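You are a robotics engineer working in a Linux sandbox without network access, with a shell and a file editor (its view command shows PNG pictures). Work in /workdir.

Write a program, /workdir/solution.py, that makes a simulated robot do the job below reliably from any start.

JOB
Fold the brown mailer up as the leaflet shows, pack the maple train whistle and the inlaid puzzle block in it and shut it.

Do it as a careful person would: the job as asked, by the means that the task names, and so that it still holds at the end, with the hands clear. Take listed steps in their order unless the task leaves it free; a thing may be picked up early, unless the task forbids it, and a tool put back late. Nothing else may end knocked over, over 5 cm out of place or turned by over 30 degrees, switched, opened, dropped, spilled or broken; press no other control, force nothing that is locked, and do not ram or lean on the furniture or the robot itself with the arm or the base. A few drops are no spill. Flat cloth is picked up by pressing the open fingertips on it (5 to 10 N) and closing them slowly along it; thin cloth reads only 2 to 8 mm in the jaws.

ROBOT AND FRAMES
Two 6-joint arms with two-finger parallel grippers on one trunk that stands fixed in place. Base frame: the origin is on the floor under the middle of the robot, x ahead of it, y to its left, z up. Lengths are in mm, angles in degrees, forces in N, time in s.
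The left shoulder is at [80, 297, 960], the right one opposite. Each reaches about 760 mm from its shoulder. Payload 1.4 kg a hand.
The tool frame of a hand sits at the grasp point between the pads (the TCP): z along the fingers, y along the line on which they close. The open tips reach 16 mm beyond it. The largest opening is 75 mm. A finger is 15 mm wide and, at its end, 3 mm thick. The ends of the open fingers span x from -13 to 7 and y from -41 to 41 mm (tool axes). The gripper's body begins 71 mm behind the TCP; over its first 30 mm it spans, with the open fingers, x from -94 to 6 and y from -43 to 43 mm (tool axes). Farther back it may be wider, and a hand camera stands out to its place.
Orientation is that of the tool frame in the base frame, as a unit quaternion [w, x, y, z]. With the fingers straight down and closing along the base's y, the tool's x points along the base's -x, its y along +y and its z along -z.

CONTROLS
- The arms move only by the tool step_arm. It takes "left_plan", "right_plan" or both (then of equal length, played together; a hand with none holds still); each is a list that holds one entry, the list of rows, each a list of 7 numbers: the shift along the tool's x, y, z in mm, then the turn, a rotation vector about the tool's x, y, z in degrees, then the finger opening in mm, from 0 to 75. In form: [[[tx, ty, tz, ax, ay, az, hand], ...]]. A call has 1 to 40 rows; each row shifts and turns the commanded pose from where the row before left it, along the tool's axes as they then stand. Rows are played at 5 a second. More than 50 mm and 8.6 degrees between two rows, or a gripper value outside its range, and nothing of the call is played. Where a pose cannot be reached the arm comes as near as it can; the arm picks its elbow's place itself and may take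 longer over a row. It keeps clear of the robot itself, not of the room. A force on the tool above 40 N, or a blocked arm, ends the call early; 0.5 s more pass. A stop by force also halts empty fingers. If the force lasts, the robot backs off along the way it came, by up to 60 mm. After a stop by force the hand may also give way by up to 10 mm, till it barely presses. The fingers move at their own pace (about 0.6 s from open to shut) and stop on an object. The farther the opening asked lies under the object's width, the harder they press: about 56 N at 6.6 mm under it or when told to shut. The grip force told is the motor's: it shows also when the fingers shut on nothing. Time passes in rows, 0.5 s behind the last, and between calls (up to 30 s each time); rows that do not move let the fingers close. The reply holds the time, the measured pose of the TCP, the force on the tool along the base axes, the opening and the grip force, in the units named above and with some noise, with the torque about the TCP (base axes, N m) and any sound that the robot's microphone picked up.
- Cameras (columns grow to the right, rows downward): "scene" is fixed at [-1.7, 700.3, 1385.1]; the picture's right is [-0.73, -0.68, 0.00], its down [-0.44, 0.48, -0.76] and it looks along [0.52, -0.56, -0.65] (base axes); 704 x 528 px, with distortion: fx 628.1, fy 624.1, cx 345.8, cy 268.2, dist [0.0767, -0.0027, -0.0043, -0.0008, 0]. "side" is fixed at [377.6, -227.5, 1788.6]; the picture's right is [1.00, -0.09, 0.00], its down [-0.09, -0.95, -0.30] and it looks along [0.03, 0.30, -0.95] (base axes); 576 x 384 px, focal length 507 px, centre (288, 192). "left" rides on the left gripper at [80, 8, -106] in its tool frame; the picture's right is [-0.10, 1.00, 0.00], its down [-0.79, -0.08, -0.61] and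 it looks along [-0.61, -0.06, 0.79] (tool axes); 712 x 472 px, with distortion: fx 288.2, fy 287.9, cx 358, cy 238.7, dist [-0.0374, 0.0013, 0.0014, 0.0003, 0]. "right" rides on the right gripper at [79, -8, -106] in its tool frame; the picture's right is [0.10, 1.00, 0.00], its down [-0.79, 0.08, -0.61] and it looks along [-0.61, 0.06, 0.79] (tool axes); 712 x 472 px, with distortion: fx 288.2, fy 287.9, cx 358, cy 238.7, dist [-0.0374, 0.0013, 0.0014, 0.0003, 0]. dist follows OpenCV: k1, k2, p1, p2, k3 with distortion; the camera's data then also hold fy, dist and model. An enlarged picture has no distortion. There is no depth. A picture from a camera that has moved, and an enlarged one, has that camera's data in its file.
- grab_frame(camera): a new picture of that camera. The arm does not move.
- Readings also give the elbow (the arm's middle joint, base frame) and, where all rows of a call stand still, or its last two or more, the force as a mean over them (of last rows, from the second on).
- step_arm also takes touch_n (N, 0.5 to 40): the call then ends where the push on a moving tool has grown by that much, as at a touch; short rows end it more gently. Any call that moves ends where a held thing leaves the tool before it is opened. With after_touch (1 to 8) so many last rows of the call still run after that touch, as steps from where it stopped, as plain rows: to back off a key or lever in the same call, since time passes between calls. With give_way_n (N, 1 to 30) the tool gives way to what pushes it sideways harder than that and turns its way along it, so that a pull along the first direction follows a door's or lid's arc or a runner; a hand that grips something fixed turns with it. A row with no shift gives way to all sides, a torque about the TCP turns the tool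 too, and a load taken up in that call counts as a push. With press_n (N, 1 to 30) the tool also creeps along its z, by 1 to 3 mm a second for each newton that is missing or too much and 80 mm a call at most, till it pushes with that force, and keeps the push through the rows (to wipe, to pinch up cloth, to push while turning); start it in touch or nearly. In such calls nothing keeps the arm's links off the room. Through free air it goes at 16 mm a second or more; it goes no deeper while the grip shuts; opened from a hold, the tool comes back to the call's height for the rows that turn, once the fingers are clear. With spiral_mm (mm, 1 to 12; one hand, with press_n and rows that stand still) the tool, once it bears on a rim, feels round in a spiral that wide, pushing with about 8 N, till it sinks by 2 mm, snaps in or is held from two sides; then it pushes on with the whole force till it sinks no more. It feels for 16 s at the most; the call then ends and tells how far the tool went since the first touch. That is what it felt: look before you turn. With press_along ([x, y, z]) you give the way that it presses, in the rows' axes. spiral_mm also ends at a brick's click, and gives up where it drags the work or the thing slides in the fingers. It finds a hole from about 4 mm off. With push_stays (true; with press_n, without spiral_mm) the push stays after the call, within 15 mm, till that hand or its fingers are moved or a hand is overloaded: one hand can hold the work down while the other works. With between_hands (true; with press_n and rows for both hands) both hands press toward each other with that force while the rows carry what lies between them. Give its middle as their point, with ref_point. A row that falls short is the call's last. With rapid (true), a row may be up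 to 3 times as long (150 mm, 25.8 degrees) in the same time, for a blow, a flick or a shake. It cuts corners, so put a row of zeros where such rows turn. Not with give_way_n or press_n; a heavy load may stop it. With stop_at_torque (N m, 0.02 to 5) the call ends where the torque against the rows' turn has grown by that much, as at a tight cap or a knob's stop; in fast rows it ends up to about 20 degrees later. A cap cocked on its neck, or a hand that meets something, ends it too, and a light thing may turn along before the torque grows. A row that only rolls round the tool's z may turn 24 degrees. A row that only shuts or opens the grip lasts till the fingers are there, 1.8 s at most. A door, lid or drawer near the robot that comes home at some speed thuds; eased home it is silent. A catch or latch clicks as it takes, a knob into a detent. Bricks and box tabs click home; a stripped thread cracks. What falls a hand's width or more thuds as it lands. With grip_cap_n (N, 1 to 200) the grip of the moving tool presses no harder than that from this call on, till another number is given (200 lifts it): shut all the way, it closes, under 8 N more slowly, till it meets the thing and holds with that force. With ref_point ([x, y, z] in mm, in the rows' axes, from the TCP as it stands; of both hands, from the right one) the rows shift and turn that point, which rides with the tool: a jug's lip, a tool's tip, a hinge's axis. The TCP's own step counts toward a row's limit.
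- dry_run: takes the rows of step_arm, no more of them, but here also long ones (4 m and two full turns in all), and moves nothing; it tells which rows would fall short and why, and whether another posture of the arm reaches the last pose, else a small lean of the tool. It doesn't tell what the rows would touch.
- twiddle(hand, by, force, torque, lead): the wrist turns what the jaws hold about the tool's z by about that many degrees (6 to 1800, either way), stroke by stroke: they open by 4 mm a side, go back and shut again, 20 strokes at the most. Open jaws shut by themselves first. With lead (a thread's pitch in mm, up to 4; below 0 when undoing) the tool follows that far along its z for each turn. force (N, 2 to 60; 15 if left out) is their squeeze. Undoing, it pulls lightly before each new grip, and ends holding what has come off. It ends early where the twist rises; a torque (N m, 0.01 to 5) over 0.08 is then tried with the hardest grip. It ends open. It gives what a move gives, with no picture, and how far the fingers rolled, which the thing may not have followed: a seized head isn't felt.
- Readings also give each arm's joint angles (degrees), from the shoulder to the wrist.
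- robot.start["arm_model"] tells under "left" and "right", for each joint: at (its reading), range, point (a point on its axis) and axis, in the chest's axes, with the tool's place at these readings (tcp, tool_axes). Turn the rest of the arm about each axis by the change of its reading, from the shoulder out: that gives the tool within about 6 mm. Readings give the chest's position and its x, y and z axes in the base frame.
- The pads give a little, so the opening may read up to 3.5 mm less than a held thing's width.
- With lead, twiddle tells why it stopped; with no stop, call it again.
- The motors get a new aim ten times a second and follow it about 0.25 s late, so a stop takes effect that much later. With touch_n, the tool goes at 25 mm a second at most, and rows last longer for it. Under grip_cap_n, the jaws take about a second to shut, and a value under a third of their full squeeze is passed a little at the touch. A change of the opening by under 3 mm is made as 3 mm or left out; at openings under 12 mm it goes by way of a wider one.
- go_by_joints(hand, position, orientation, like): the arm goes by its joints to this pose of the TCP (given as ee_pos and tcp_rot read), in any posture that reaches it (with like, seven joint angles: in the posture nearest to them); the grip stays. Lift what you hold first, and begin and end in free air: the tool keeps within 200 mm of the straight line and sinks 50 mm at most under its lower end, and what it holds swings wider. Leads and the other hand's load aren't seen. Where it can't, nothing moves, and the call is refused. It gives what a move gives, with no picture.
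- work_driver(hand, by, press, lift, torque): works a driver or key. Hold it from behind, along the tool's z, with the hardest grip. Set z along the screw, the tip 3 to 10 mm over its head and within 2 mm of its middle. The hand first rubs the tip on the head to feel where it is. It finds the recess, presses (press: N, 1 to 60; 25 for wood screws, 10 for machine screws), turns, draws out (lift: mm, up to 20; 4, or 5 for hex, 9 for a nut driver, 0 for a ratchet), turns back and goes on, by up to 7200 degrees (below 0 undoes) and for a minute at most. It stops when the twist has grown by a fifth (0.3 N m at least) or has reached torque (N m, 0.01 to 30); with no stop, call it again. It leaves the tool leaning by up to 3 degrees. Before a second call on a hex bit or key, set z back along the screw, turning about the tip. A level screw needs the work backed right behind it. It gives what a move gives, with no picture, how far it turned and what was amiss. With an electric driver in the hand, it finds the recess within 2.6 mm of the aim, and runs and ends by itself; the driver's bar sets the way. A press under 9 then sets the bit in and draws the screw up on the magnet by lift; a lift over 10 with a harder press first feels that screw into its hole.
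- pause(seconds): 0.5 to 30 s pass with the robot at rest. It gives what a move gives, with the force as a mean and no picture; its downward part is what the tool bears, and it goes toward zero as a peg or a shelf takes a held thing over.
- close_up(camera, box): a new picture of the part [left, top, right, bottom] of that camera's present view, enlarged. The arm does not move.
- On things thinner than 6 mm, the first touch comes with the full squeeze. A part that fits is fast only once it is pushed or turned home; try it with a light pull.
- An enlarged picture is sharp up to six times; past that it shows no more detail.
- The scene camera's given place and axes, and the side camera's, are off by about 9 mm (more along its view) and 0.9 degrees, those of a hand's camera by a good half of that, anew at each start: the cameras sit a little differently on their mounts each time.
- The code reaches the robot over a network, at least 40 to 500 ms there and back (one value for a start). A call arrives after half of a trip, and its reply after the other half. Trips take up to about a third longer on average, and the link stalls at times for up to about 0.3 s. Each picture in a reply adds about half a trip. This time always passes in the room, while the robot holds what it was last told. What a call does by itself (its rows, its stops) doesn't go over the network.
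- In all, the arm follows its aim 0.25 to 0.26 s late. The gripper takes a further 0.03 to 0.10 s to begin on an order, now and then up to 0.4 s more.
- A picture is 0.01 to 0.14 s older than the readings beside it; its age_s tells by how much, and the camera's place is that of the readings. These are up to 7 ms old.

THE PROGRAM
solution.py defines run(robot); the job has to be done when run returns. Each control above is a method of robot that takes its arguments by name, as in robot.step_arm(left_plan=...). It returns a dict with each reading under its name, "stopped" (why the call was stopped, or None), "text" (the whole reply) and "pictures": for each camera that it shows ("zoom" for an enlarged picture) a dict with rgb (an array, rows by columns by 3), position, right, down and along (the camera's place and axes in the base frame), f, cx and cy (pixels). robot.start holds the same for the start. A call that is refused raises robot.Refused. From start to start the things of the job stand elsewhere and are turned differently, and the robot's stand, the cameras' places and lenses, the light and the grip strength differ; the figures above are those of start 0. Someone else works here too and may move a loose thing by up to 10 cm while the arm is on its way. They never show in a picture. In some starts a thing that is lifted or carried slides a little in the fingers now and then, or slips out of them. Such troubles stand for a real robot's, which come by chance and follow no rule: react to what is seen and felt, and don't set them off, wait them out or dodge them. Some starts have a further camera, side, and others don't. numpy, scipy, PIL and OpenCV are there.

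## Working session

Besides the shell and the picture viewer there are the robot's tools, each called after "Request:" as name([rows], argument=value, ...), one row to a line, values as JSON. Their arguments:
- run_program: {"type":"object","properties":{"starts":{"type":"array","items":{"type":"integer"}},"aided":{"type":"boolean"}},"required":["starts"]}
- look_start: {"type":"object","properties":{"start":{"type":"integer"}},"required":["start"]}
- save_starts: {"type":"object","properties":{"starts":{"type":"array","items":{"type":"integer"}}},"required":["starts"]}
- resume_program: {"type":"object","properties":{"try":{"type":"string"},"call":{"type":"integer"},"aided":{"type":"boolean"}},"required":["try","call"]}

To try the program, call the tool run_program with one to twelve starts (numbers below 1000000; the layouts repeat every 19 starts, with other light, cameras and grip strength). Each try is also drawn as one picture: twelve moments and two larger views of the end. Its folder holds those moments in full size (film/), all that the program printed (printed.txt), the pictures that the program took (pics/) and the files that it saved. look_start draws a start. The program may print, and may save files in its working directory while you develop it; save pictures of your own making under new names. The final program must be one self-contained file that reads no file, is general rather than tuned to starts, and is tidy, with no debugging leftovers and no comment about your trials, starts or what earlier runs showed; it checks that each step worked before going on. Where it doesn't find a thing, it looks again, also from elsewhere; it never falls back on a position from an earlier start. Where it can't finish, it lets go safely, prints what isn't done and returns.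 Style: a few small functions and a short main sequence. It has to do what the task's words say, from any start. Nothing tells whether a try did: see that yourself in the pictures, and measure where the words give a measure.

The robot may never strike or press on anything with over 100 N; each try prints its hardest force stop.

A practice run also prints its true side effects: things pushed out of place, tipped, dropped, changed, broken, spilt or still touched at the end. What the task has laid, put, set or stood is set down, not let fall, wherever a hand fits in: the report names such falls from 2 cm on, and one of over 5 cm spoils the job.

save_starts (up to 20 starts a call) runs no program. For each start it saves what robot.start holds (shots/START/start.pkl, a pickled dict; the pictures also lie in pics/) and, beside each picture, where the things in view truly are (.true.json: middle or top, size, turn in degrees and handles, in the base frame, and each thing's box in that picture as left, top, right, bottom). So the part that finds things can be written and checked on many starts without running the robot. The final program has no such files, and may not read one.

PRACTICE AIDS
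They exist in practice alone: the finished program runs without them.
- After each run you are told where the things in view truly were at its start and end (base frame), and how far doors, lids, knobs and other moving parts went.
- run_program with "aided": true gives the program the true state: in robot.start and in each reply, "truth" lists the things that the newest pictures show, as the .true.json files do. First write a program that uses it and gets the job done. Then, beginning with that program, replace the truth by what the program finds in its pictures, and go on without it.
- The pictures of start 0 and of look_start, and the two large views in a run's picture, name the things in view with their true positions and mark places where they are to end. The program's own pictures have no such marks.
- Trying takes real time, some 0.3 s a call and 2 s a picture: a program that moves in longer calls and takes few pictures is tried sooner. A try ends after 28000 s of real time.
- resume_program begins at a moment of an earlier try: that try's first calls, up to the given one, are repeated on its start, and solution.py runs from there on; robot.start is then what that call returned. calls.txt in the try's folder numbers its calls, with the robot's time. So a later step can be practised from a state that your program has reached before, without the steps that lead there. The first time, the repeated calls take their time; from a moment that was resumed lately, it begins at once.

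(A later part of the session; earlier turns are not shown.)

```bash
cd /workdir; cat src/a_geometry.py src/b_arm.py src/c_mailer.py
```

```text
"""Fold a roll-end mailer (FEFCO 0427), pack a whistle and a puzzle block in it and shut it.

Lengths are in mm, angles in degrees, forces in N; a pose is a 4 x 4 matrix. The mailer's own frame
lies on the table under the middle of its floor, x toward the lid and y to the left.
"""
import re
from collections.abc import Callable
from contextlib import contextmanager, suppress
from copy import deepcopy
from dataclasses import dataclass, replace
from functools import cache, cached_property

import cv2
import numpy as np
from scipy.ndimage import gaussian_filter1d, map_coordinates
from scipy.spatial.distance import cdist
from scipy.spatial.transform import Rotation

X, Y, Z = np.eye(3)
TABLE = 740.0


class Unfinished(Exception):
    """A step that could not be made to work."""


class Astray(Unfinished):
    """Things are not as a motion was planned for; it is broken off, to be planned anew."""

    def __str__(self):
        return "things are not where they were seen"


# ---------------------------------------------------------------- geometry

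def vec(*values):
    return np.array(values, float)


def unit(v):
    return v / np.linalg.norm(v, axis=-1, keepdims=True)


def dot(a, b):
    return (a * b).sum(-1)


def turn(axis, angle):
    return Rotation.from_rotvec(np.multiply.outer(angle, axis), degrees=True).as_matrix()


def pose(position=(0, 0, 0), rotation=np.eye(3)):
    matrix = np.zeros(np.broadcast_shapes(np.shape(position)[:-1], rotation.shape[:-2]) + (4, 4))
    matrix[..., :3, :3], matrix[..., :3, 3], matrix[..., 3, 3] = rotation, position, 1
    return matrix


def inverse(matrix):
    return pose(-matrix[:3, :3].T @ matrix[:3, 3], matrix[:3, :3].T)


def apply(matrix, points):
    shift = matrix[..., :3, 3] if np.ndim(points) == 1 else matrix[..., None, :3, 3]
    return np.asarray(points, float) @ matrix[..., :3, :3].swapaxes(-1, -2) + shift


def on_table(place):
    """The pose for a place on the table: x, y and heading."""
    return pose(np.multiply(place, (1, 1, 0)) + TABLE * Z, turn(Z, np.asarray(place)[..., 2]))


def from_twist(twist):
    return pose(twist[..., :3], turn(twist[..., 3:], 1))


def to_twist(matrix):
    return np.concatenate([matrix[..., :3, 3], Rotation.from_matrix(matrix[..., :3, :3]).as_rotvec(degrees=True)], -1)


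def axes_from(z, x):
    y = unit(np.cross(z, x))
    return np.stack([np.cross(y, unit(z)), y, unit(z)], -1)


def aim(heading, pitch, roll=0):
    """Tool axes with the fingers toward a heading, pitched below level; unrolled, they close sideways."""
    return turn(Z, heading) @ turn(Y, pitch - 90) @ np.diag([-1.0, 1, -1]) @ turn(Z, roll)


def cos_sin(angle):
    return np.cos(np.radians(angle)), np.sin(np.radians(angle))


def between(a, b, angle):
    """The direction at an angle from one direction toward another, square to it."""
    cos, sin = cos_sin(np.expand_dims(angle, -1))
    return cos * a + sin * b


def grid(*ranges):
    """All combinations of some values, as one flat array for each range."""
    return [values.ravel() for values in np.meshgrid(*ranges, indexing="ij")]


def wrapped(angle, period=360):
    return (angle + period / 2) % period - period / 2
# ---------------------------------------------------------------- arm kinematics

LEFT, RIGHT = 1, -1
HAND = {LEFT: "left", RIGHT: "right"}
UPPER_ARM, FOREARM, ELBOW_BEND, WRIST_LINK = 264.0, 252.2, 13.77, 74.0
WRIST = vec(-44, 0, -166.3)                      # the wrist's centre in the tool frame
JOINT_LOW, JOINT_HIGH = vec(-147, -87, 30, -87, 3, -117), vec(172, 117, 174, 87, 177, 117)
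STIFFNESS = vec(80, 80, 80, 12, 12, 12)          # N m / rad
FRICTION_LAG = vec(0.17, 0.58, 0.2, 0.15, 0.3, 0.3)
DROOP = vec(0, -0.6, 0, 0, 0, 0)                 # what the commands must make up for the arm's weight
SAG = vec(0, 0.14, 0, 0.3, 0.7, 0.5) / 100       # hidden bend for each mm of the gripper's lever
FINGERTIP = vec(5, 0, 15.5)
PLATFORM_FRONT, PLATFORM_TOP = 162.0, 872.0     # the plate that the arms stand on


def shoulder(side):
    return vec(60, 300 * side, 960)


def linkage(side, joints):
    """A point on each joint's axis, these axes, and the tool's pose, for one set of angles or many."""
    swing, upper, elbow, pitch, yaw, roll = np.moveaxis(joints, -1, 0)
    forward, hand = between(X, Y, -side * swing), upper + elbow + pitch
    across = np.cross(Z, forward)
    root = shoulder(side) + 20 * forward
    middle = root + UPPER_ARM * between(Z, forward, upper)
    bend = middle + FOREARM * between(Z, forward, upper + elbow - ELBOW_BEND)
    wrist = bend + WRIST_LINK * between(Z, forward, hand)
    fingers = between(between(Z, forward, hand), across, side * (yaw - 90))
    tool = axes_from(fingers, between(Z, forward, hand + 90)) @ turn(Z, -side * roll)
    points = np.broadcast_arrays(shoulder(side), root, middle, bend, wrist, wrist)
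    axes = np.broadcast_arrays(-side * Z, across, across, across, side * between(Z, forward, hand - 90), -side * fingers)
    return np.stack(points, -2), np.stack(axes, -2), pose(wrist - tool @ WRIST, tool)


def solve_joints(side, tool):
    """Joint angles for a tool pose; out of reach, the elbow's angle comes out below its limit."""
    wrist = apply(tool, WRIST) - shoulder(side)
    heading = np.degrees(np.arctan2(wrist[..., 1], wrist[..., 0]))
    forward, thumb, fingers = between(X, Y, heading), tool[..., :3, 0], tool[..., :3, 2]
    hand = (np.degrees(np.arctan2(dot(fingers, forward), fingers[..., 2])) + 45) % 360 - 45
    rise, run = cos_sin(hand)
    out, up = dot(wrist, forward) - 20 - WRIST_LINK * run, wrist[..., 2] - WRIST_LINK * rise
    stretch = (out ** 2 + up ** 2 - UPPER_ARM ** 2 - FOREARM ** 2) / (2 * UPPER_ARM * FOREARM)
    elbow = np.arccos(np.clip(stretch, -1, 1))
    upper = np.degrees(np.arctan2(out, up) - np.arctan2(FOREARM * np.sin(elbow), UPPER_ARM + FOREARM * np.cos(elbow)))
    elbow = np.degrees(elbow) + ELBOW_BEND
    yaw = np.degrees(np.arcsin(np.clip(dot(fingers, np.cross(Z, forward)), -1, 1)))
    unrolled = between(Z, forward, hand + 90)
    roll = np.degrees(np.arctan2(dot(np.cross(unrolled, thumb), fingers), dot(unrolled, thumb)))
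    return np.stack([-side * heading, upper, elbow, hand - upper - elbow, 90 + side * yaw, -side * roll], -1)


def joint_torques(side, joints, force, point):
    """Torques (N mm) with which the joints exert a force at a point given in the tool frame."""
    points, axes, tool = linkage(side, joints)
    return np.cross(axes, apply(tool, point)[..., None, :] - points) @ force


def sag(side, joints):
    return SAG * joint_torques(side, joints, -Z, (-40, 0, -100))


def true_pose(side, joints, errors):
    """Where the tool is at these readings; errors are six joint offsets and a shift."""
    return pose(errors[..., 6:9]) @ linkage(side, joints + errors[..., :6] + sag(side, joints))[2]


def readings_for(side, tool, errors):
    joints = solve_joints(side, pose(-errors[6:9]) @ tool) - errors[:6]
    return joints - sag(side, joints)
# ---------------------------------------------------------------- the mailer's shape

BOARD = 3.0
CREASE_RANGE = {"front": (-1, 125), "back": (-1, 125), "lid": (-60, 92), "tuck": (-30, 130), "outer": (-1, 95),
                "inner": (-2, 90), "ear": (-30, 135), "wing": (-30, 176)}


@dataclass
class Panel:
    parent: str
    hinge: np.ndarray      # a point on the crease, in the flat blank
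    axis: np.ndarray
    corners: np.ndarray    # convex outline in the flat blank, counter-clockwise


def make_panels():
    def panel(parent, hinge, axis, corners):
        hull = cv2.convexHull(np.float32(corners))[:, 0]
        return Panel(parent, vec(*hinge, BOARD / 2), axis, hull.astype(float))

    def mirrored(corners, sx, sy):
        return [(sx * x, sy * y) for x, y in corners]

    def wide(corners):
        return corners + mirrored(corners, 1, -1)

    def long(corners, side):
        return mirrored(corners, 1, side) + mirrored(corners, -1, side)

    ear = [(62, 95), (116, 95), (114, 125.5), (100, 150.3), (66, 150.3), (62, 147)]
    wing = [(121.5, 88), (227, 88), (209.5, 137.5), (170.5, 137.5), (154, 129.5), (141, 121), (132, 113),
            (126, 105), (122.3, 96)]
    panels = {
        "floor": panel("", (0, 0), X, wide([(59, 98.2), (-59, 98.2)])),
        "front": panel("floor", (-59, 0), Y, wide([(-59, 95.7), (-118.3, 95.7)])),
        "back": panel("floor", (59, 0), -Y, wide([(59, 95.7), (118.5, 95.7)])),
        "lid": panel("back", (118.3, 0), -Y, wide([(118.5, 88), (233.7, 88)])),
        "tuck": panel("lid", (233.7, 0), -Y, wide([(233.7, 82.7), (264, 82.7), (276, 80), (284, 71), (286.5, 60)])),
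    }
    for side, name in HAND.items():
        for part, parent, crease, corners in (
                ("outer", "floor", 98.2, long([(60.6, 98.2), (60.6, 157.5)], side)),
                ("rim", f"{name} outer", 157.3, long([(56.6, 157.5), (56.6, 164)], side)),
                ("inner", f"{name} rim", 164, long([(56.3, 164), (53.6, 222)], side)),
                ("front ear", "front", 95, mirrored(ear, -1, side)),
                ("back ear", "back", 95, mirrored(ear, 1, side)),
                ("wing", "lid", 87.7, mirrored(wing, 1, side))):
            panels[f"{name} {part}"] = panel(parent, (0, side * crease), side * X, corners)
    return panels


PANELS = make_panels()
FOLDED_BY = {name: name.replace("rim", "inner") for name in list(PANELS)[1:]}     # both creases of a rim bend alike
HINGES = list(dict.fromkeys(FOLDED_BY.values()))


def springs_back_to(angle):
    """Where a crease comes to rest after it has been folded this far."""
    return 0.57 * angle - 6.6


def crease_turn(name, angles):
    fold = turn(PANELS[name].axis, angles[FOLDED_BY[name]])
    return pose(PANELS[name].hinge - fold @ PANELS[name].hinge, fold)


def panel_pose(name, angles):
    """The pose that takes a panel from the flat blank to where it is when the creases are at these angles."""
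    return np.eye(4) if name == "floor" else panel_pose(PANELS[name].parent, angles) @ crease_turn(name, angles)


def panel_poses(place, angles):
    poses = {"floor": place}
    for name in FOLDED_BY:
        poses[name] = poses[PANELS[name].parent] @ crease_turn(name, angles)
    return poses


@cache
def carried_by(crease):
    """For each panel, whether it turns with the one that is joined on at this crease."""
    return sum((carried_by(name) for name in PANELS if PANELS[name].parent == crease), np.isin(list(PANELS), crease))


def hanging_on(hinges):
    return np.any([carried_by(name) & (hinge in hinges) for name, hinge in FOLDED_BY.items()], 0)


def edge_normals(corners):
    edges = np.roll(corners, -1, 0) - corners
    return unit(np.column_stack([edges[:, 1], -edges[:, 0]]))


NORMALS = {name: edge_normals(panel.corners) for name, panel in PANELS.items()}


def outside_by(name, points):
    """How far points of the flat blank's plane lie outside a panel (below zero: inside)."""
    return (points[..., :2] @ NORMALS[name].T - (PANELS[name].corners * NORMALS[name]).sum(1)).max(-1)


def outline_samples(spacing=4.0):
    """Points along all panels' borders: (panel's number, point, outward normal, number of the crease it lies on or 0)."""
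    samples = []
    for number, (name, panel) in enumerate(PANELS.items()):
        for start, end, normal in zip(panel.corners, np.roll(panel.corners, -1, 0), NORMALS[name]):
            count = max(1, int(np.linalg.norm(end - start) / spacing))
            for point in start + np.outer((np.arange(count) + 0.5) / count, end - start):
                joined = [k for k, other in enumerate(PANELS) if outside_by(other, point + normal) < 0.3 and other != name]
                tab = name.endswith("inner") and abs(point[1]) > 221 and 19 < abs(point[0]) < 43
                point = point + (3 * tab + 1.1 * bool(joined)) * normal
                if not (name == "front" and point[0] < -118 and abs(point[1]) < 12):
                    samples.append((number, (*point, 0), (*normal, 0), max(number, *joined) if joined else 0))
    for x in np.r_[-41:-20:spacing, 21:42:spacing]:
        for y, inward in ((89.7, 1), (94.6, -1), (-89.7, -1), (-94.6, 1)):
            samples.append((0, (x, y, 0), (0, inward, 0), 0))
    return [np.array(column) for column in zip(*samples)]


SAMPLE_PANEL, SAMPLE_POINT, SAMPLE_NORMAL, SAMPLE_CREASE = outline_samples()
CORNER_POINT = np.array([(*corner, BOARD / 2, 1) for panel in PANELS.values() for corner in panel.corners])
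CORNER_PANEL = np.repeat(np.arange(len(PANELS)), [len(panel.corners) for panel in PANELS.values()])
FIRST_CORNER = np.searchsorted(CORNER_PANEL, np.arange(len(PANELS)))
NEXT_CORNER = np.concatenate([np.roll(each, -1) for each in np.split(np.arange(len(CORNER_PANEL)), FIRST_CORNER[1:])])


def mailer_points(place, angles):
    """The outline's points in the base frame."""
    poses = np.array(list(panel_poses(place, angles).values()))[SAMPLE_PANEL]
    return dot(poses[:, :3, :3], SAMPLE_POINT[:, None]) + poses[:, :3, 3]
```

```bash
cd /workdir; cat src/d_vision.py
```

```text
# ---------------------------------------------------------------- pictures

class Picture:
    """A camera's picture, with the arm's readings if the camera rides on a hand."""

    def __init__(self, camera, data, arm=None):
        self.camera, self.data, self.side = camera, data, arm and arm.side
        self.nominal = pose(data["position"], axes_from(vec(*data["along"]), vec(*data["right"])))
        if arm:
            self.joints, self.mount = arm.joints, inverse(arm.reading) @ self.nominal
        rgb = blurred(data["rgb"], 0.6)
        red, green, blue = rgb.transpose(2, 0, 1)
        self.size, self.bright, self.tan = vec(*red.shape[::-1]), rgb.max(2), red - blue + 0.15 * green
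        dark = np.uint8((self.bright < 68) & (red - blue < 0.25 * red + 6))
        self.blocked = cv2.dilate(cv2.morphologyEx(dark, cv2.MORPH_OPEN, np.ones((7, 7))), np.ones((7, 7)))
        red, green, blue = np.log(blurred(rgb, 0.8) + 4).transpose(2, 0, 1)
        warmth, tint = red - blue, green - (red + blue) / 2
        grey = (abs(warmth + 0.05) < 0.2) & (abs(tint) < 0.05) & (self.bright > 110)
        self.warmth, self.tint = (each - np.median(np.r_[each[grey], 0]) for each in (warmth, tint))
        self.brown = np.clip(self.warmth / 0.16 - 0.6, 0, 1) * (self.tint > -0.03) * (self.tint < 0.2)

    @cached_property
    def lines(self):
        """For each of eight directions, how clearly an edge runs square to it near each pixel."""
        down, right = np.gradient(blurred(np.log(np.maximum(self.tan, 0) + 25), 0.9))
        across = [abs(cos * right + sin * down) for cos, sin in zip(*np.float32(cos_sin(np.arange(8) * 22.5)))]
        return np.array([blurred(cv2.dilate(np.clip((across[k] - 1.5 * across[k - 4]) * 30 - 0.2, 0, 1), np.ones((3, 3))), 1.3)
                         for k in range(8)])

    def place(self, errors):
        held = true_pose(self.side, self.joints, errors) @ self.mount if self.side else self.nominal
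        return held @ from_twist(errors[..., -12:-6]) @ from_twist(errors[..., -6:])

    def pixels(self, local):
        """Pixels of points given in the camera's frame."""
        depth = np.maximum(local[..., 2], 1e-3)
        x, y = local[..., 0] / depth, local[..., 1] / depth
        k1, k2, p1, p2, k3 = self.data.get("dist", [0] * 5)
        r2 = np.minimum(x * x + y * y, 4)
        gain = 1 + r2 * (k1 + r2 * (k2 + r2 * k3))
        x, y = x * gain + 2 * p1 * x * y + p2 * (r2 + 2 * x * x), y * gain + p1 * (r2 + 2 * y * y) + 2 * p2 * x * y
        return np.stack([self.data["cx"] + self.data["f"] * x,
                         self.data["cy"] + self.data.get("fy", self.data["f"]) * y], -1)

    def block(self, centres, radii):
        """Leave out what lies behind some balls, given in the camera's frame."""
        for centre, radius, pixel in zip(centres, radii, self.pixels(centres)):
            if centre[2] > 2 * radius and (abs(centre[:2]) < 1.5 * centre[2]).all():
                cv2.circle(self.blocked, np.int32(pixel), int(self.data["f"] * radius / centre[2]), 1, -1)

    def at(self, image, pixels, *layer):
        columns, rows = np.moveaxis(np.clip(pixels + 0.5, 0, self.size - 1).astype(int), -1, 0)
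        return image[(*layer, rows, columns)]

    def shows(self, pixels):
        return (abs(pixels - self.size / 2) < self.size / 2 - 3).all(-1) & (self.at(self.blocked, pixels) == 0)


def blurred(image, sigma):
    return cv2.GaussianBlur(np.float32(image), (0, 0), sigma)


@dataclass
class Outline:
    """Points on the borders of a thing's faces, as a camera would see them."""
    index: np.ndarray
    points: np.ndarray         # in the camera's frame
    pixels: np.ndarray
    normals: np.ndarray
    weights: np.ndarray        # zero where a point is hidden
    free: np.ndarray           # nothing of the thing itself lies behind the point

    def seen(self):
        return Outline(*(values[self.weights > 0] for values in vars(self).values()))


def project(picture, index, points, outward, along, seen, free):
    pixels = picture.pixels(points)
    tangents = picture.pixels(points + along) - pixels
    normals = unit(tangents[..., ::-1] * (1, -1) + 1e-9)
    normals *= np.sign(dot(picture.pixels(points + outward) - pixels, normals))[..., None]
    weights = seen * (points[..., 2] > 30) * np.minimum(np.linalg.norm(tangents, axis=-1) * 1.5, 1)
    return Outline(index, points, pixels, normals, weights, free)


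def mailer_outline(picture, camera, place, angles, without=(), every=1):
    """The mailer's outline in a picture; with a stack of places or of angles, a stack of outlines."""
    poses = np.stack(np.broadcast_arrays(*panel_poses(inverse(camera) @ place, angles).values()), -3)
    normals, origins = poses[..., :3, 2], poses[..., :3, 3]
    depths = dot(normals, origins) + BOARD / 2
    counted = ~hanging_on(without)
    index = np.flatnonzero(counted[SAMPLE_PANEL])[::every]
    panel, inner_face = poses[..., SAMPLE_PANEL[index], :3, :], depths[..., SAMPLE_PANEL[index]] < 0
    x, y, z, origin = np.moveaxis(panel, -1, 0)
    middle = x * SAMPLE_POINT[index, :1] + y * SAMPLE_POINT[index, 1:2] + z * BOARD / 2 + origin
    outward = x * SAMPLE_NORMAL[index, :1] + y * SAMPLE_NORMAL[index, 1:2]
    points = middle + z * BOARD * (inner_face[..., None] - 0.5)
    folded = np.stack(np.broadcast_arrays(180, *map(angles.get, FOLDED_BY.values())), -1)[..., SAMPLE_CREASE[index]] > 40
    seen = (abs(dot(z, unit(points))) > 0.12) & folded & ((SAMPLE_CREASE[index] == 0) | ~inner_face)
    edge, spots = vec(PLATFORM_FRONT + 4, 0, PLATFORM_TOP) - camera[:3, 3], points @ camera[:3, :3].T
    seen &= (edge[0] * spots[..., 2] > edge[2] * spots[..., 0]) | (spots[..., 2] > edge[2])
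    rays, corners = np.float32(points + outward), dot(poses[..., CORNER_PANEL, :3, :], CORNER_POINT[:, None])
    sides = np.cross(corners, corners[..., NEXT_CORNER, :]) * np.sign(depths[..., CORNER_PANEL, None])
    hit = np.logical_and.reduceat(rays @ np.float32(sides).swapaxes(-1, -2) > 0, FIRST_CORNER, -1) & counted
    hit &= SAMPLE_PANEL[index, None] != np.arange(len(PANELS))
    nearer = abs(rays @ normals.swapaxes(-1, -2)) > abs(depths[..., None, :])
    return project(picture, index, points, outward, np.cross(z, outward), seen & ~(hit & nearer).any(-1), ~hit.any(-1))


def evidence(picture, outline):
    """How much the picture speaks for each point of the mailer's outline (below zero: against it)."""
    pixels, normals, free = outline.pixels, outline.normals, outline.free
    direction = np.round(np.arctan2(normals[..., 1], normals[..., 0]) * 8 / np.pi).astype(int) % 8
    inside, outside, far_inside, far_outside = (picture.at(picture.brown, pixels + step * normals) for step in (-2.5, 4, -7, 9))
    colours = np.where(free, inside - 0.3 - 0.7 * outside + 0.4 * (far_inside - far_outside - 1), inside + 0.5 * outside - 1.5)
    return outline.weights * picture.shows(pixels) * (picture.at(picture.lines, pixels, direction) - 0.35 + colours)


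def edge_offsets(picture, outline, reaches):
    """For each outline point, how far along its normal the face ends, and whether it clearly does."""
    steps = np.arange(-reaches.max(initial=0) - 3, reaches.max(initial=0) + 3.1, 0.5)
    line = outline.pixels[:, None] + steps[:, None] * outline.normals[:, None]
    profile = map_coordinates(picture.tan, [line[..., 1], line[..., 0]], order=1, mode="nearest")
    drop = -2 * gaussian_filter1d(profile, 1.5, axis=1, order=1)
    drop = np.where(outline.free[:, None], drop, abs(drop)) * picture.shows(line) * (abs(steps) <= reaches[:, None])
    best = np.clip((drop * np.exp(-0.5 * (steps / reaches[:, None]) ** 2)).argmax(1), 1, len(steps) - 2)
    before, peak, after = (drop[np.arange(len(best)), best + k] for k in (-1, 0, 1))
    offsets = steps[best] + 0.25 * np.clip((before - after) / (before - 2 * peak + after - 1e-9), -1, 1)
    return offsets, peak > 3


# ---------------------------------------------------------------- what is known from the pictures

EDGE_NOISE = 1.8                                 # pixels; generous, since neighbouring points err alike
SHAKE = vec(0.8, 0.8, 0.8, 0.15, 0.15, 0.15)     # what the model leaves unexplained in one picture
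ARM_DOUBT = np.r_[0.5, 0.8, 0.8, 3, 1.3, 2.5, 15, 8, 5, 3.5, 3.5, 5, 0.4, 0.4, 0.4, SHAKE]
ARM_DRIFT = np.r_[0.05, 0.1, 0.1, 0.2, 0.2, 0.2, np.zeros(15)]       # from one posture to the next
SCENE_DOUBT = np.r_[6, 6, 12, 0.6, 0.6, 0.6, SHAKE]


class Belief:
    """A Gaussian estimate of the arms' and cameras' errors, the mailer's place and its crease angles."""

    def __init__(self):
        doubts = {"left": ARM_DOUBT, "right": ARM_DOUBT, "scene": SCENE_DOUBT, "place": vec(15, 15, 2),
                  **{name: vec(0.05) for name in HINGES}}
        ends = np.cumsum([len(doubt) for doubt in doubts.values()])
        self.slots = {name: np.arange(end - len(doubts[name]), end) for name, end in zip(doubts, ends)}
        self.mean, self.free = np.zeros(ends[-1]), []      # the creases that may have moved between two looks
        self.covariance = np.diag(np.concatenate(list(doubts.values())) ** 2)

    def __getitem__(self, name):
        values = self.mean[self.slots[name]]
        return values if len(values) > 1 else values[0]

    def __setitem__(self, name, value):
        self.mean[self.slots[name]] = value

    def doubt(self, name):
        return np.sqrt(np.diag(self.covariance)[self.slots[name]]).max()

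    def reset(self, name, value, doubt):
        slots = self.slots[name][-np.size(value):]
        self.mean[slots] = value
        self.covariance[slots, :] = self.covariance[:, slots] = 0
        self.covariance[slots, slots] = np.square(doubt)

    def loosen(self, name, doubt):
        self.covariance[self.slots[name], self.slots[name]] += np.square(doubt)

    def slacken(self, place, creases):
        self.loosen("place", place)
        for hinge in self.free:
            self.loosen(hinge, creases)

    def fix(self, angles):
        """Take note that some creases can move no more."""
        for hinge, angle in angles.items():
            self.reset(hinge, angle, 0.05)
        self.free = [hinge for hinge in self.free if hinge not in angles]

    def adopt(self, other):
        self.mean, self.covariance = other.mean, other.covariance

    def expect(self, angles=(), doubt=15):
        """Take note of what a motion should have done; it may also have shifted the mailer."""
        self.loosen("place", (4, 4, 2))
        for name, angle in dict(angles).items():
            self.reset(name, angle, doubt)

    @contextmanager
    def supposing(self, changes):
        known = self.mean.copy()
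        for name, value in changes.items():
            self[name] = value
        yield
        self.mean = known

    @property
    def place(self):
        return on_table(self["place"])

    @property
    def angles(self):
        return {name: self[name] for name in HINGES}

    def camera(self, picture):
        return picture.place(self[picture.camera])

    def outline(self, picture, angles=(), **options):
        return mailer_outline(picture, self.camera(picture), self.place, {**self.angles, **dict(angles)}, **options)

    def slopes(self, picture, outline):
        """How far each outline point moves along its normal for a unit change of each unknown."""
        back, errors, local = inverse(self.camera(picture)), self[picture.camera], outline.points
        by_local = np.stack([dot(picture.pixels(local + 0.01 * axis) - outline.pixels, outline.normals) / 0.01
                             for axis in (X, Y, Z)], 1)

        def by_turning(frame, axis, centre):
            return np.radians(dot(np.cross(frame[:3, :3] @ axis, local - apply(frame, centre)), by_local))

        slopes = np.zeros((len(local), len(self.mean)))
        twists = to_twist(back @ picture.place(errors + 0.01 * np.eye(len(errors)))) / 0.01
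        slopes[:, self.slots[picture.camera]] = -np.hstack([by_local, np.radians(np.cross(local, by_local))]) @ twists.T
        slopes[:, self.slots["place"]] = np.column_stack([by_local @ back[:3, :2], by_turning(back @ self.place, Z, 0 * Z)])
        for name, panel in list(panel_poses(back @ self.place, self.angles).items())[1:]:
            moved = carried_by(name)[SAMPLE_PANEL[outline.index]]
            slopes[:, self.slots[FOLDED_BY[name]][0]] += moved * by_turning(panel, PANELS[name].axis, PANELS[name].hinge)
        return slopes

    def refine(self, pictures, prior, slack):
        """From a guess that is within some mm, fit the outline to the pictures' edges."""
        information = np.linalg.inv(prior.covariance)
        for share in (1, 0.6, 0.35, 0.2, 0.1, 0.05):
            parts = []
            for picture in pictures:
                outline = self.outline(picture).seen()
                reaches = np.minimum(2.5 + share * slack * picture.data["f"] / outline.points[:, 2], 40)
                offsets, clear = edge_offsets(picture, outline, reaches)
                parts.append((self.slopes(picture, outline), reaches, offsets, clear * outline.weights * (0.3 + 0.7 * outline.free)))
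            slopes, reaches, offsets, clear = map(np.concatenate, zip(*parts))
            change = np.zeros_like(self.mean)
            for narrowing in (2, 3, 4, 6):
                scales = np.maximum(0.6, reaches / narrowing)
                weights = clear / (1 + ((offsets - slopes @ change) / scales) ** 2) ** 2 / EDGE_NOISE ** 2
                total = information + slopes.T @ (slopes * weights[:, None])
                change = np.linalg.solve(total, slopes.T @ (weights * offsets) + information @ (prior.mean - self.mean))
            self.mean += change
            for hinge in HINGES:
                self[hinge] = np.clip(self[hinge], *CREASE_RANGE[hinge.split()[-1]])
        self.covariance = np.linalg.inv(total)

    def seek(self, pictures, reach, swing, step, without=()):
        """Try places all round the present one, and take the one that the pictures speak for most."""
        shifts = np.column_stack(grid(*[np.arange(-reach, reach + 1, step)] * 2, [0]))
        turns = np.arange(-swing, swing + 0.1, step / 3)
        scores = np.zeros((len(turns), len(shifts)))
        for picture in pictures:
            camera = self.camera(picture)
            for score, place in zip(scores, on_table(self["place"] + np.outer(turns, Z))):
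                outline = mailer_outline(picture, camera, place, self.angles, without, every=step).seen()
                moved = picture.pixels(np.float32(outline.points + (shifts @ camera[:3, :3])[:, None]))
                score += evidence(picture, replace(outline, pixels=moved)).sum(-1) * step
        scores -= np.hypot(np.linalg.norm(shifts, axis=1), 3 * turns[:, None]) * 0.2
        best_turn, best_shift = np.unravel_index(scores.argmax(), scores.shape)
        self["place"] += shifts[best_shift] + turns[best_turn] * Z

    def merit(self, pictures, angles=(), without=()):
        """The evidence for the whole outline, in which each patch of a picture counts only once."""
        total = 0
        for picture in pictures:
            outline = self.outline(picture, angles, without=without, every=2)
            patches = np.atleast_2d(np.clip(outline.pixels // 10, 0, 79).astype(int) @ (1, 80))
            patches += 6400 * np.arange(len(patches))[:, None]
            crowd = np.bincount(patches.ravel(), outline.weights.ravel())[patches]
            total += (evidence(picture, outline) / np.maximum(crowd, 1)).sum(-1)
        return total

    def scan(self, pictures, hinge, prior, span, step, without=()):
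        """Try the angles of a crease, where an unexpected one has to be clearly better; gives the best one's score."""
        angles = np.unique(np.clip(self[hinge] + np.arange(-span, span + 1, step), *CREASE_RANGE[hinge.split()[-1]]))
        scores = self.merit(pictures, {hinge: angles}, without) - prior.surprise(hinge, angles)
        self[hinge] = angles[scores.argmax()]
        return scores.max()

    def scan_pair(self, pictures, hinge, next_hinge, prior, without):
        """Try two creases together, since a panel between two others shows little of itself."""
        def score(angle):
            self[hinge] = angle
            return self.scan(pictures, next_hinge, prior, 180, 6, without) - prior.surprise(hinge, angle)

        score(max(np.arange(*CREASE_RANGE[hinge.split()[-1]], 4), key=score))

    def surprise(self, hinge, angle):
        return 1.5 * np.log1p(((angle - self[hinge]) / max(self.doubt(hinge), 3)) ** 2)

    def support(self, pictures, panels=np.ones(len(PANELS), bool)):
        """The evidence for some panels' outline, and how much of that outline is in view."""
        outlines = [self.outline(picture) for picture in pictures]
        return sum(np.array([evidence(picture, outline), outline.weights * picture.shows(outline.pixels)])
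                   for picture, outline in zip(pictures, outlines)) @ panels[SAMPLE_PANEL]

    def attempt(self, pictures, reach, swing, step):
        """A new estimate: the place first, then the creases from the floor outward, then all together."""
        guess = deepcopy(self)
        loose = [hinge for hinge in HINGES if self.doubt(hinge) > 1]
        doubtful = [hinge for hinge in loose if self.doubt(hinge) > 6]
        guess.seek(pictures, reach, swing, step, doubtful)
        for again in (False, True):
            prior = deepcopy(self)
            for count, hinge in enumerate(loose, 1):
                later = [other for other in loose[count:] if other in doubtful and not again]
                next_hinge = hinge.replace("outer", "inner").replace("lid", "tuck")
                if hinge in doubtful and next_hinge in later:
                    later.remove(next_hinge)
                    guess.scan_pair(pictures, hinge, next_hinge, self, later)
                guess.scan(pictures, hinge, self, 180 if hinge in doubtful else 16, 2, later)
            for name in ("place", *loose):
                prior.loosen(name, np.maximum(abs(guess[name] - self[name]) - 2 * self.doubt(name), 0))
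            guess.refine(pictures, prior, 8)
            found, seen = guess.support(pictures, np.transpose([hanging_on([hinge]) for hinge in HINGES]))
            doubtful = loose = [hinge for hinge, poor in zip(HINGES, found < 0.3 * seen - 2) if hinge in doubtful or poor and hinge in loose]
        return guess, *guess.support(pictures)


# ---------------------------------------------------------------- the tray and the things to pack

LYING = 11.0                   # the height of a thing's middle above the table


@dataclass
class Thing:
    """A rectangular thing that lies flat."""
    name: str
    size: np.ndarray
    rim: float                 # how far above its middle its outline shows
    shade: Callable            # gives for a picture a layer that is higher on the thing than round it
    enough: float              # the share of its outline that has to show
    spot: float = 0            # where it is to go, along the mailer's x
    pose: np.ndarray = None

    def distance(self, points):
        if self.pose is None:
            return points[..., 2] - TABLE
        return np.linalg.norm(np.maximum(abs(apply(inverse(self.pose), points)) - self.size / 2, 0), axis=-1)

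    def locate(self, picture, camera, near, reach):
        """Look for the outline round a point of the table; takes note of its place if enough of it shows."""
        shade, place, swing = self.shade(picture), vec(*near[:2], 0), 90
        sides = [(out, along * share) for out, along in ((X, Y), (-X, Y), (Y, X), (-Y, X))
                 for share in np.linspace(-0.38, 0.38, int(2 + 6 * along @ self.size / self.size[0]))]
        outward, along = np.transpose(sides, (1, 0, 2))
        border = (outward / 2 + along) * self.size + (LYING + self.rim) * Z
        for step in (self.size[0] / 25 + 1.5, 2, 0.7):
            shifts = np.arange(-reach, reach + 0.1, step)
            places = place + np.column_stack(grid(shifts, shifts, np.arange(-swing, swing, 120 * step / self.size[0])))
            frames = np.float32(inverse(camera) @ on_table(places))
            inner, outer = (picture.pixels(apply(frames, border + way * max(step, 2.5) * outward)) for way in (-1, 1))
            inside = picture.at(shade, inner)
            contrast = np.tanh(np.minimum(inside, np.quantile(inside, 0.35, 1)[:, None]) - picture.at(shade, outer))
            scores = (contrast * picture.shows(inner)).mean(1)
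            place, reach, swing = places[scores.argmax()], 2 * step, 240 * step / self.size[0]
        self.score = scores.max()
        if scores.max() > self.enough:
            self.pose = on_table(place) @ pose(LYING * Z)
        return scores.max() > self.enough


def teal(picture):
    return 3 * np.clip(picture.tint - picture.warmth, 0, 1)


def pale(picture):
    return 3 * np.log(picture.bright + 20) + np.minimum(picture.warmth, 0.2)


def ruddy(picture):
    return 5 * np.clip(np.minimum(picture.warmth, 0.35) - 5 * picture.tint, 0, 0.5)


def make_things():
    return (Thing("tray", vec(200, 160, 22), -3, teal, 0.4), Thing("whistle", vec(110, 32, 17), 8.5, pale, 0.55, 31),
            Thing("puzzle block", vec(75, 48, 17), 0, ruddy, 0.4, -17))
```

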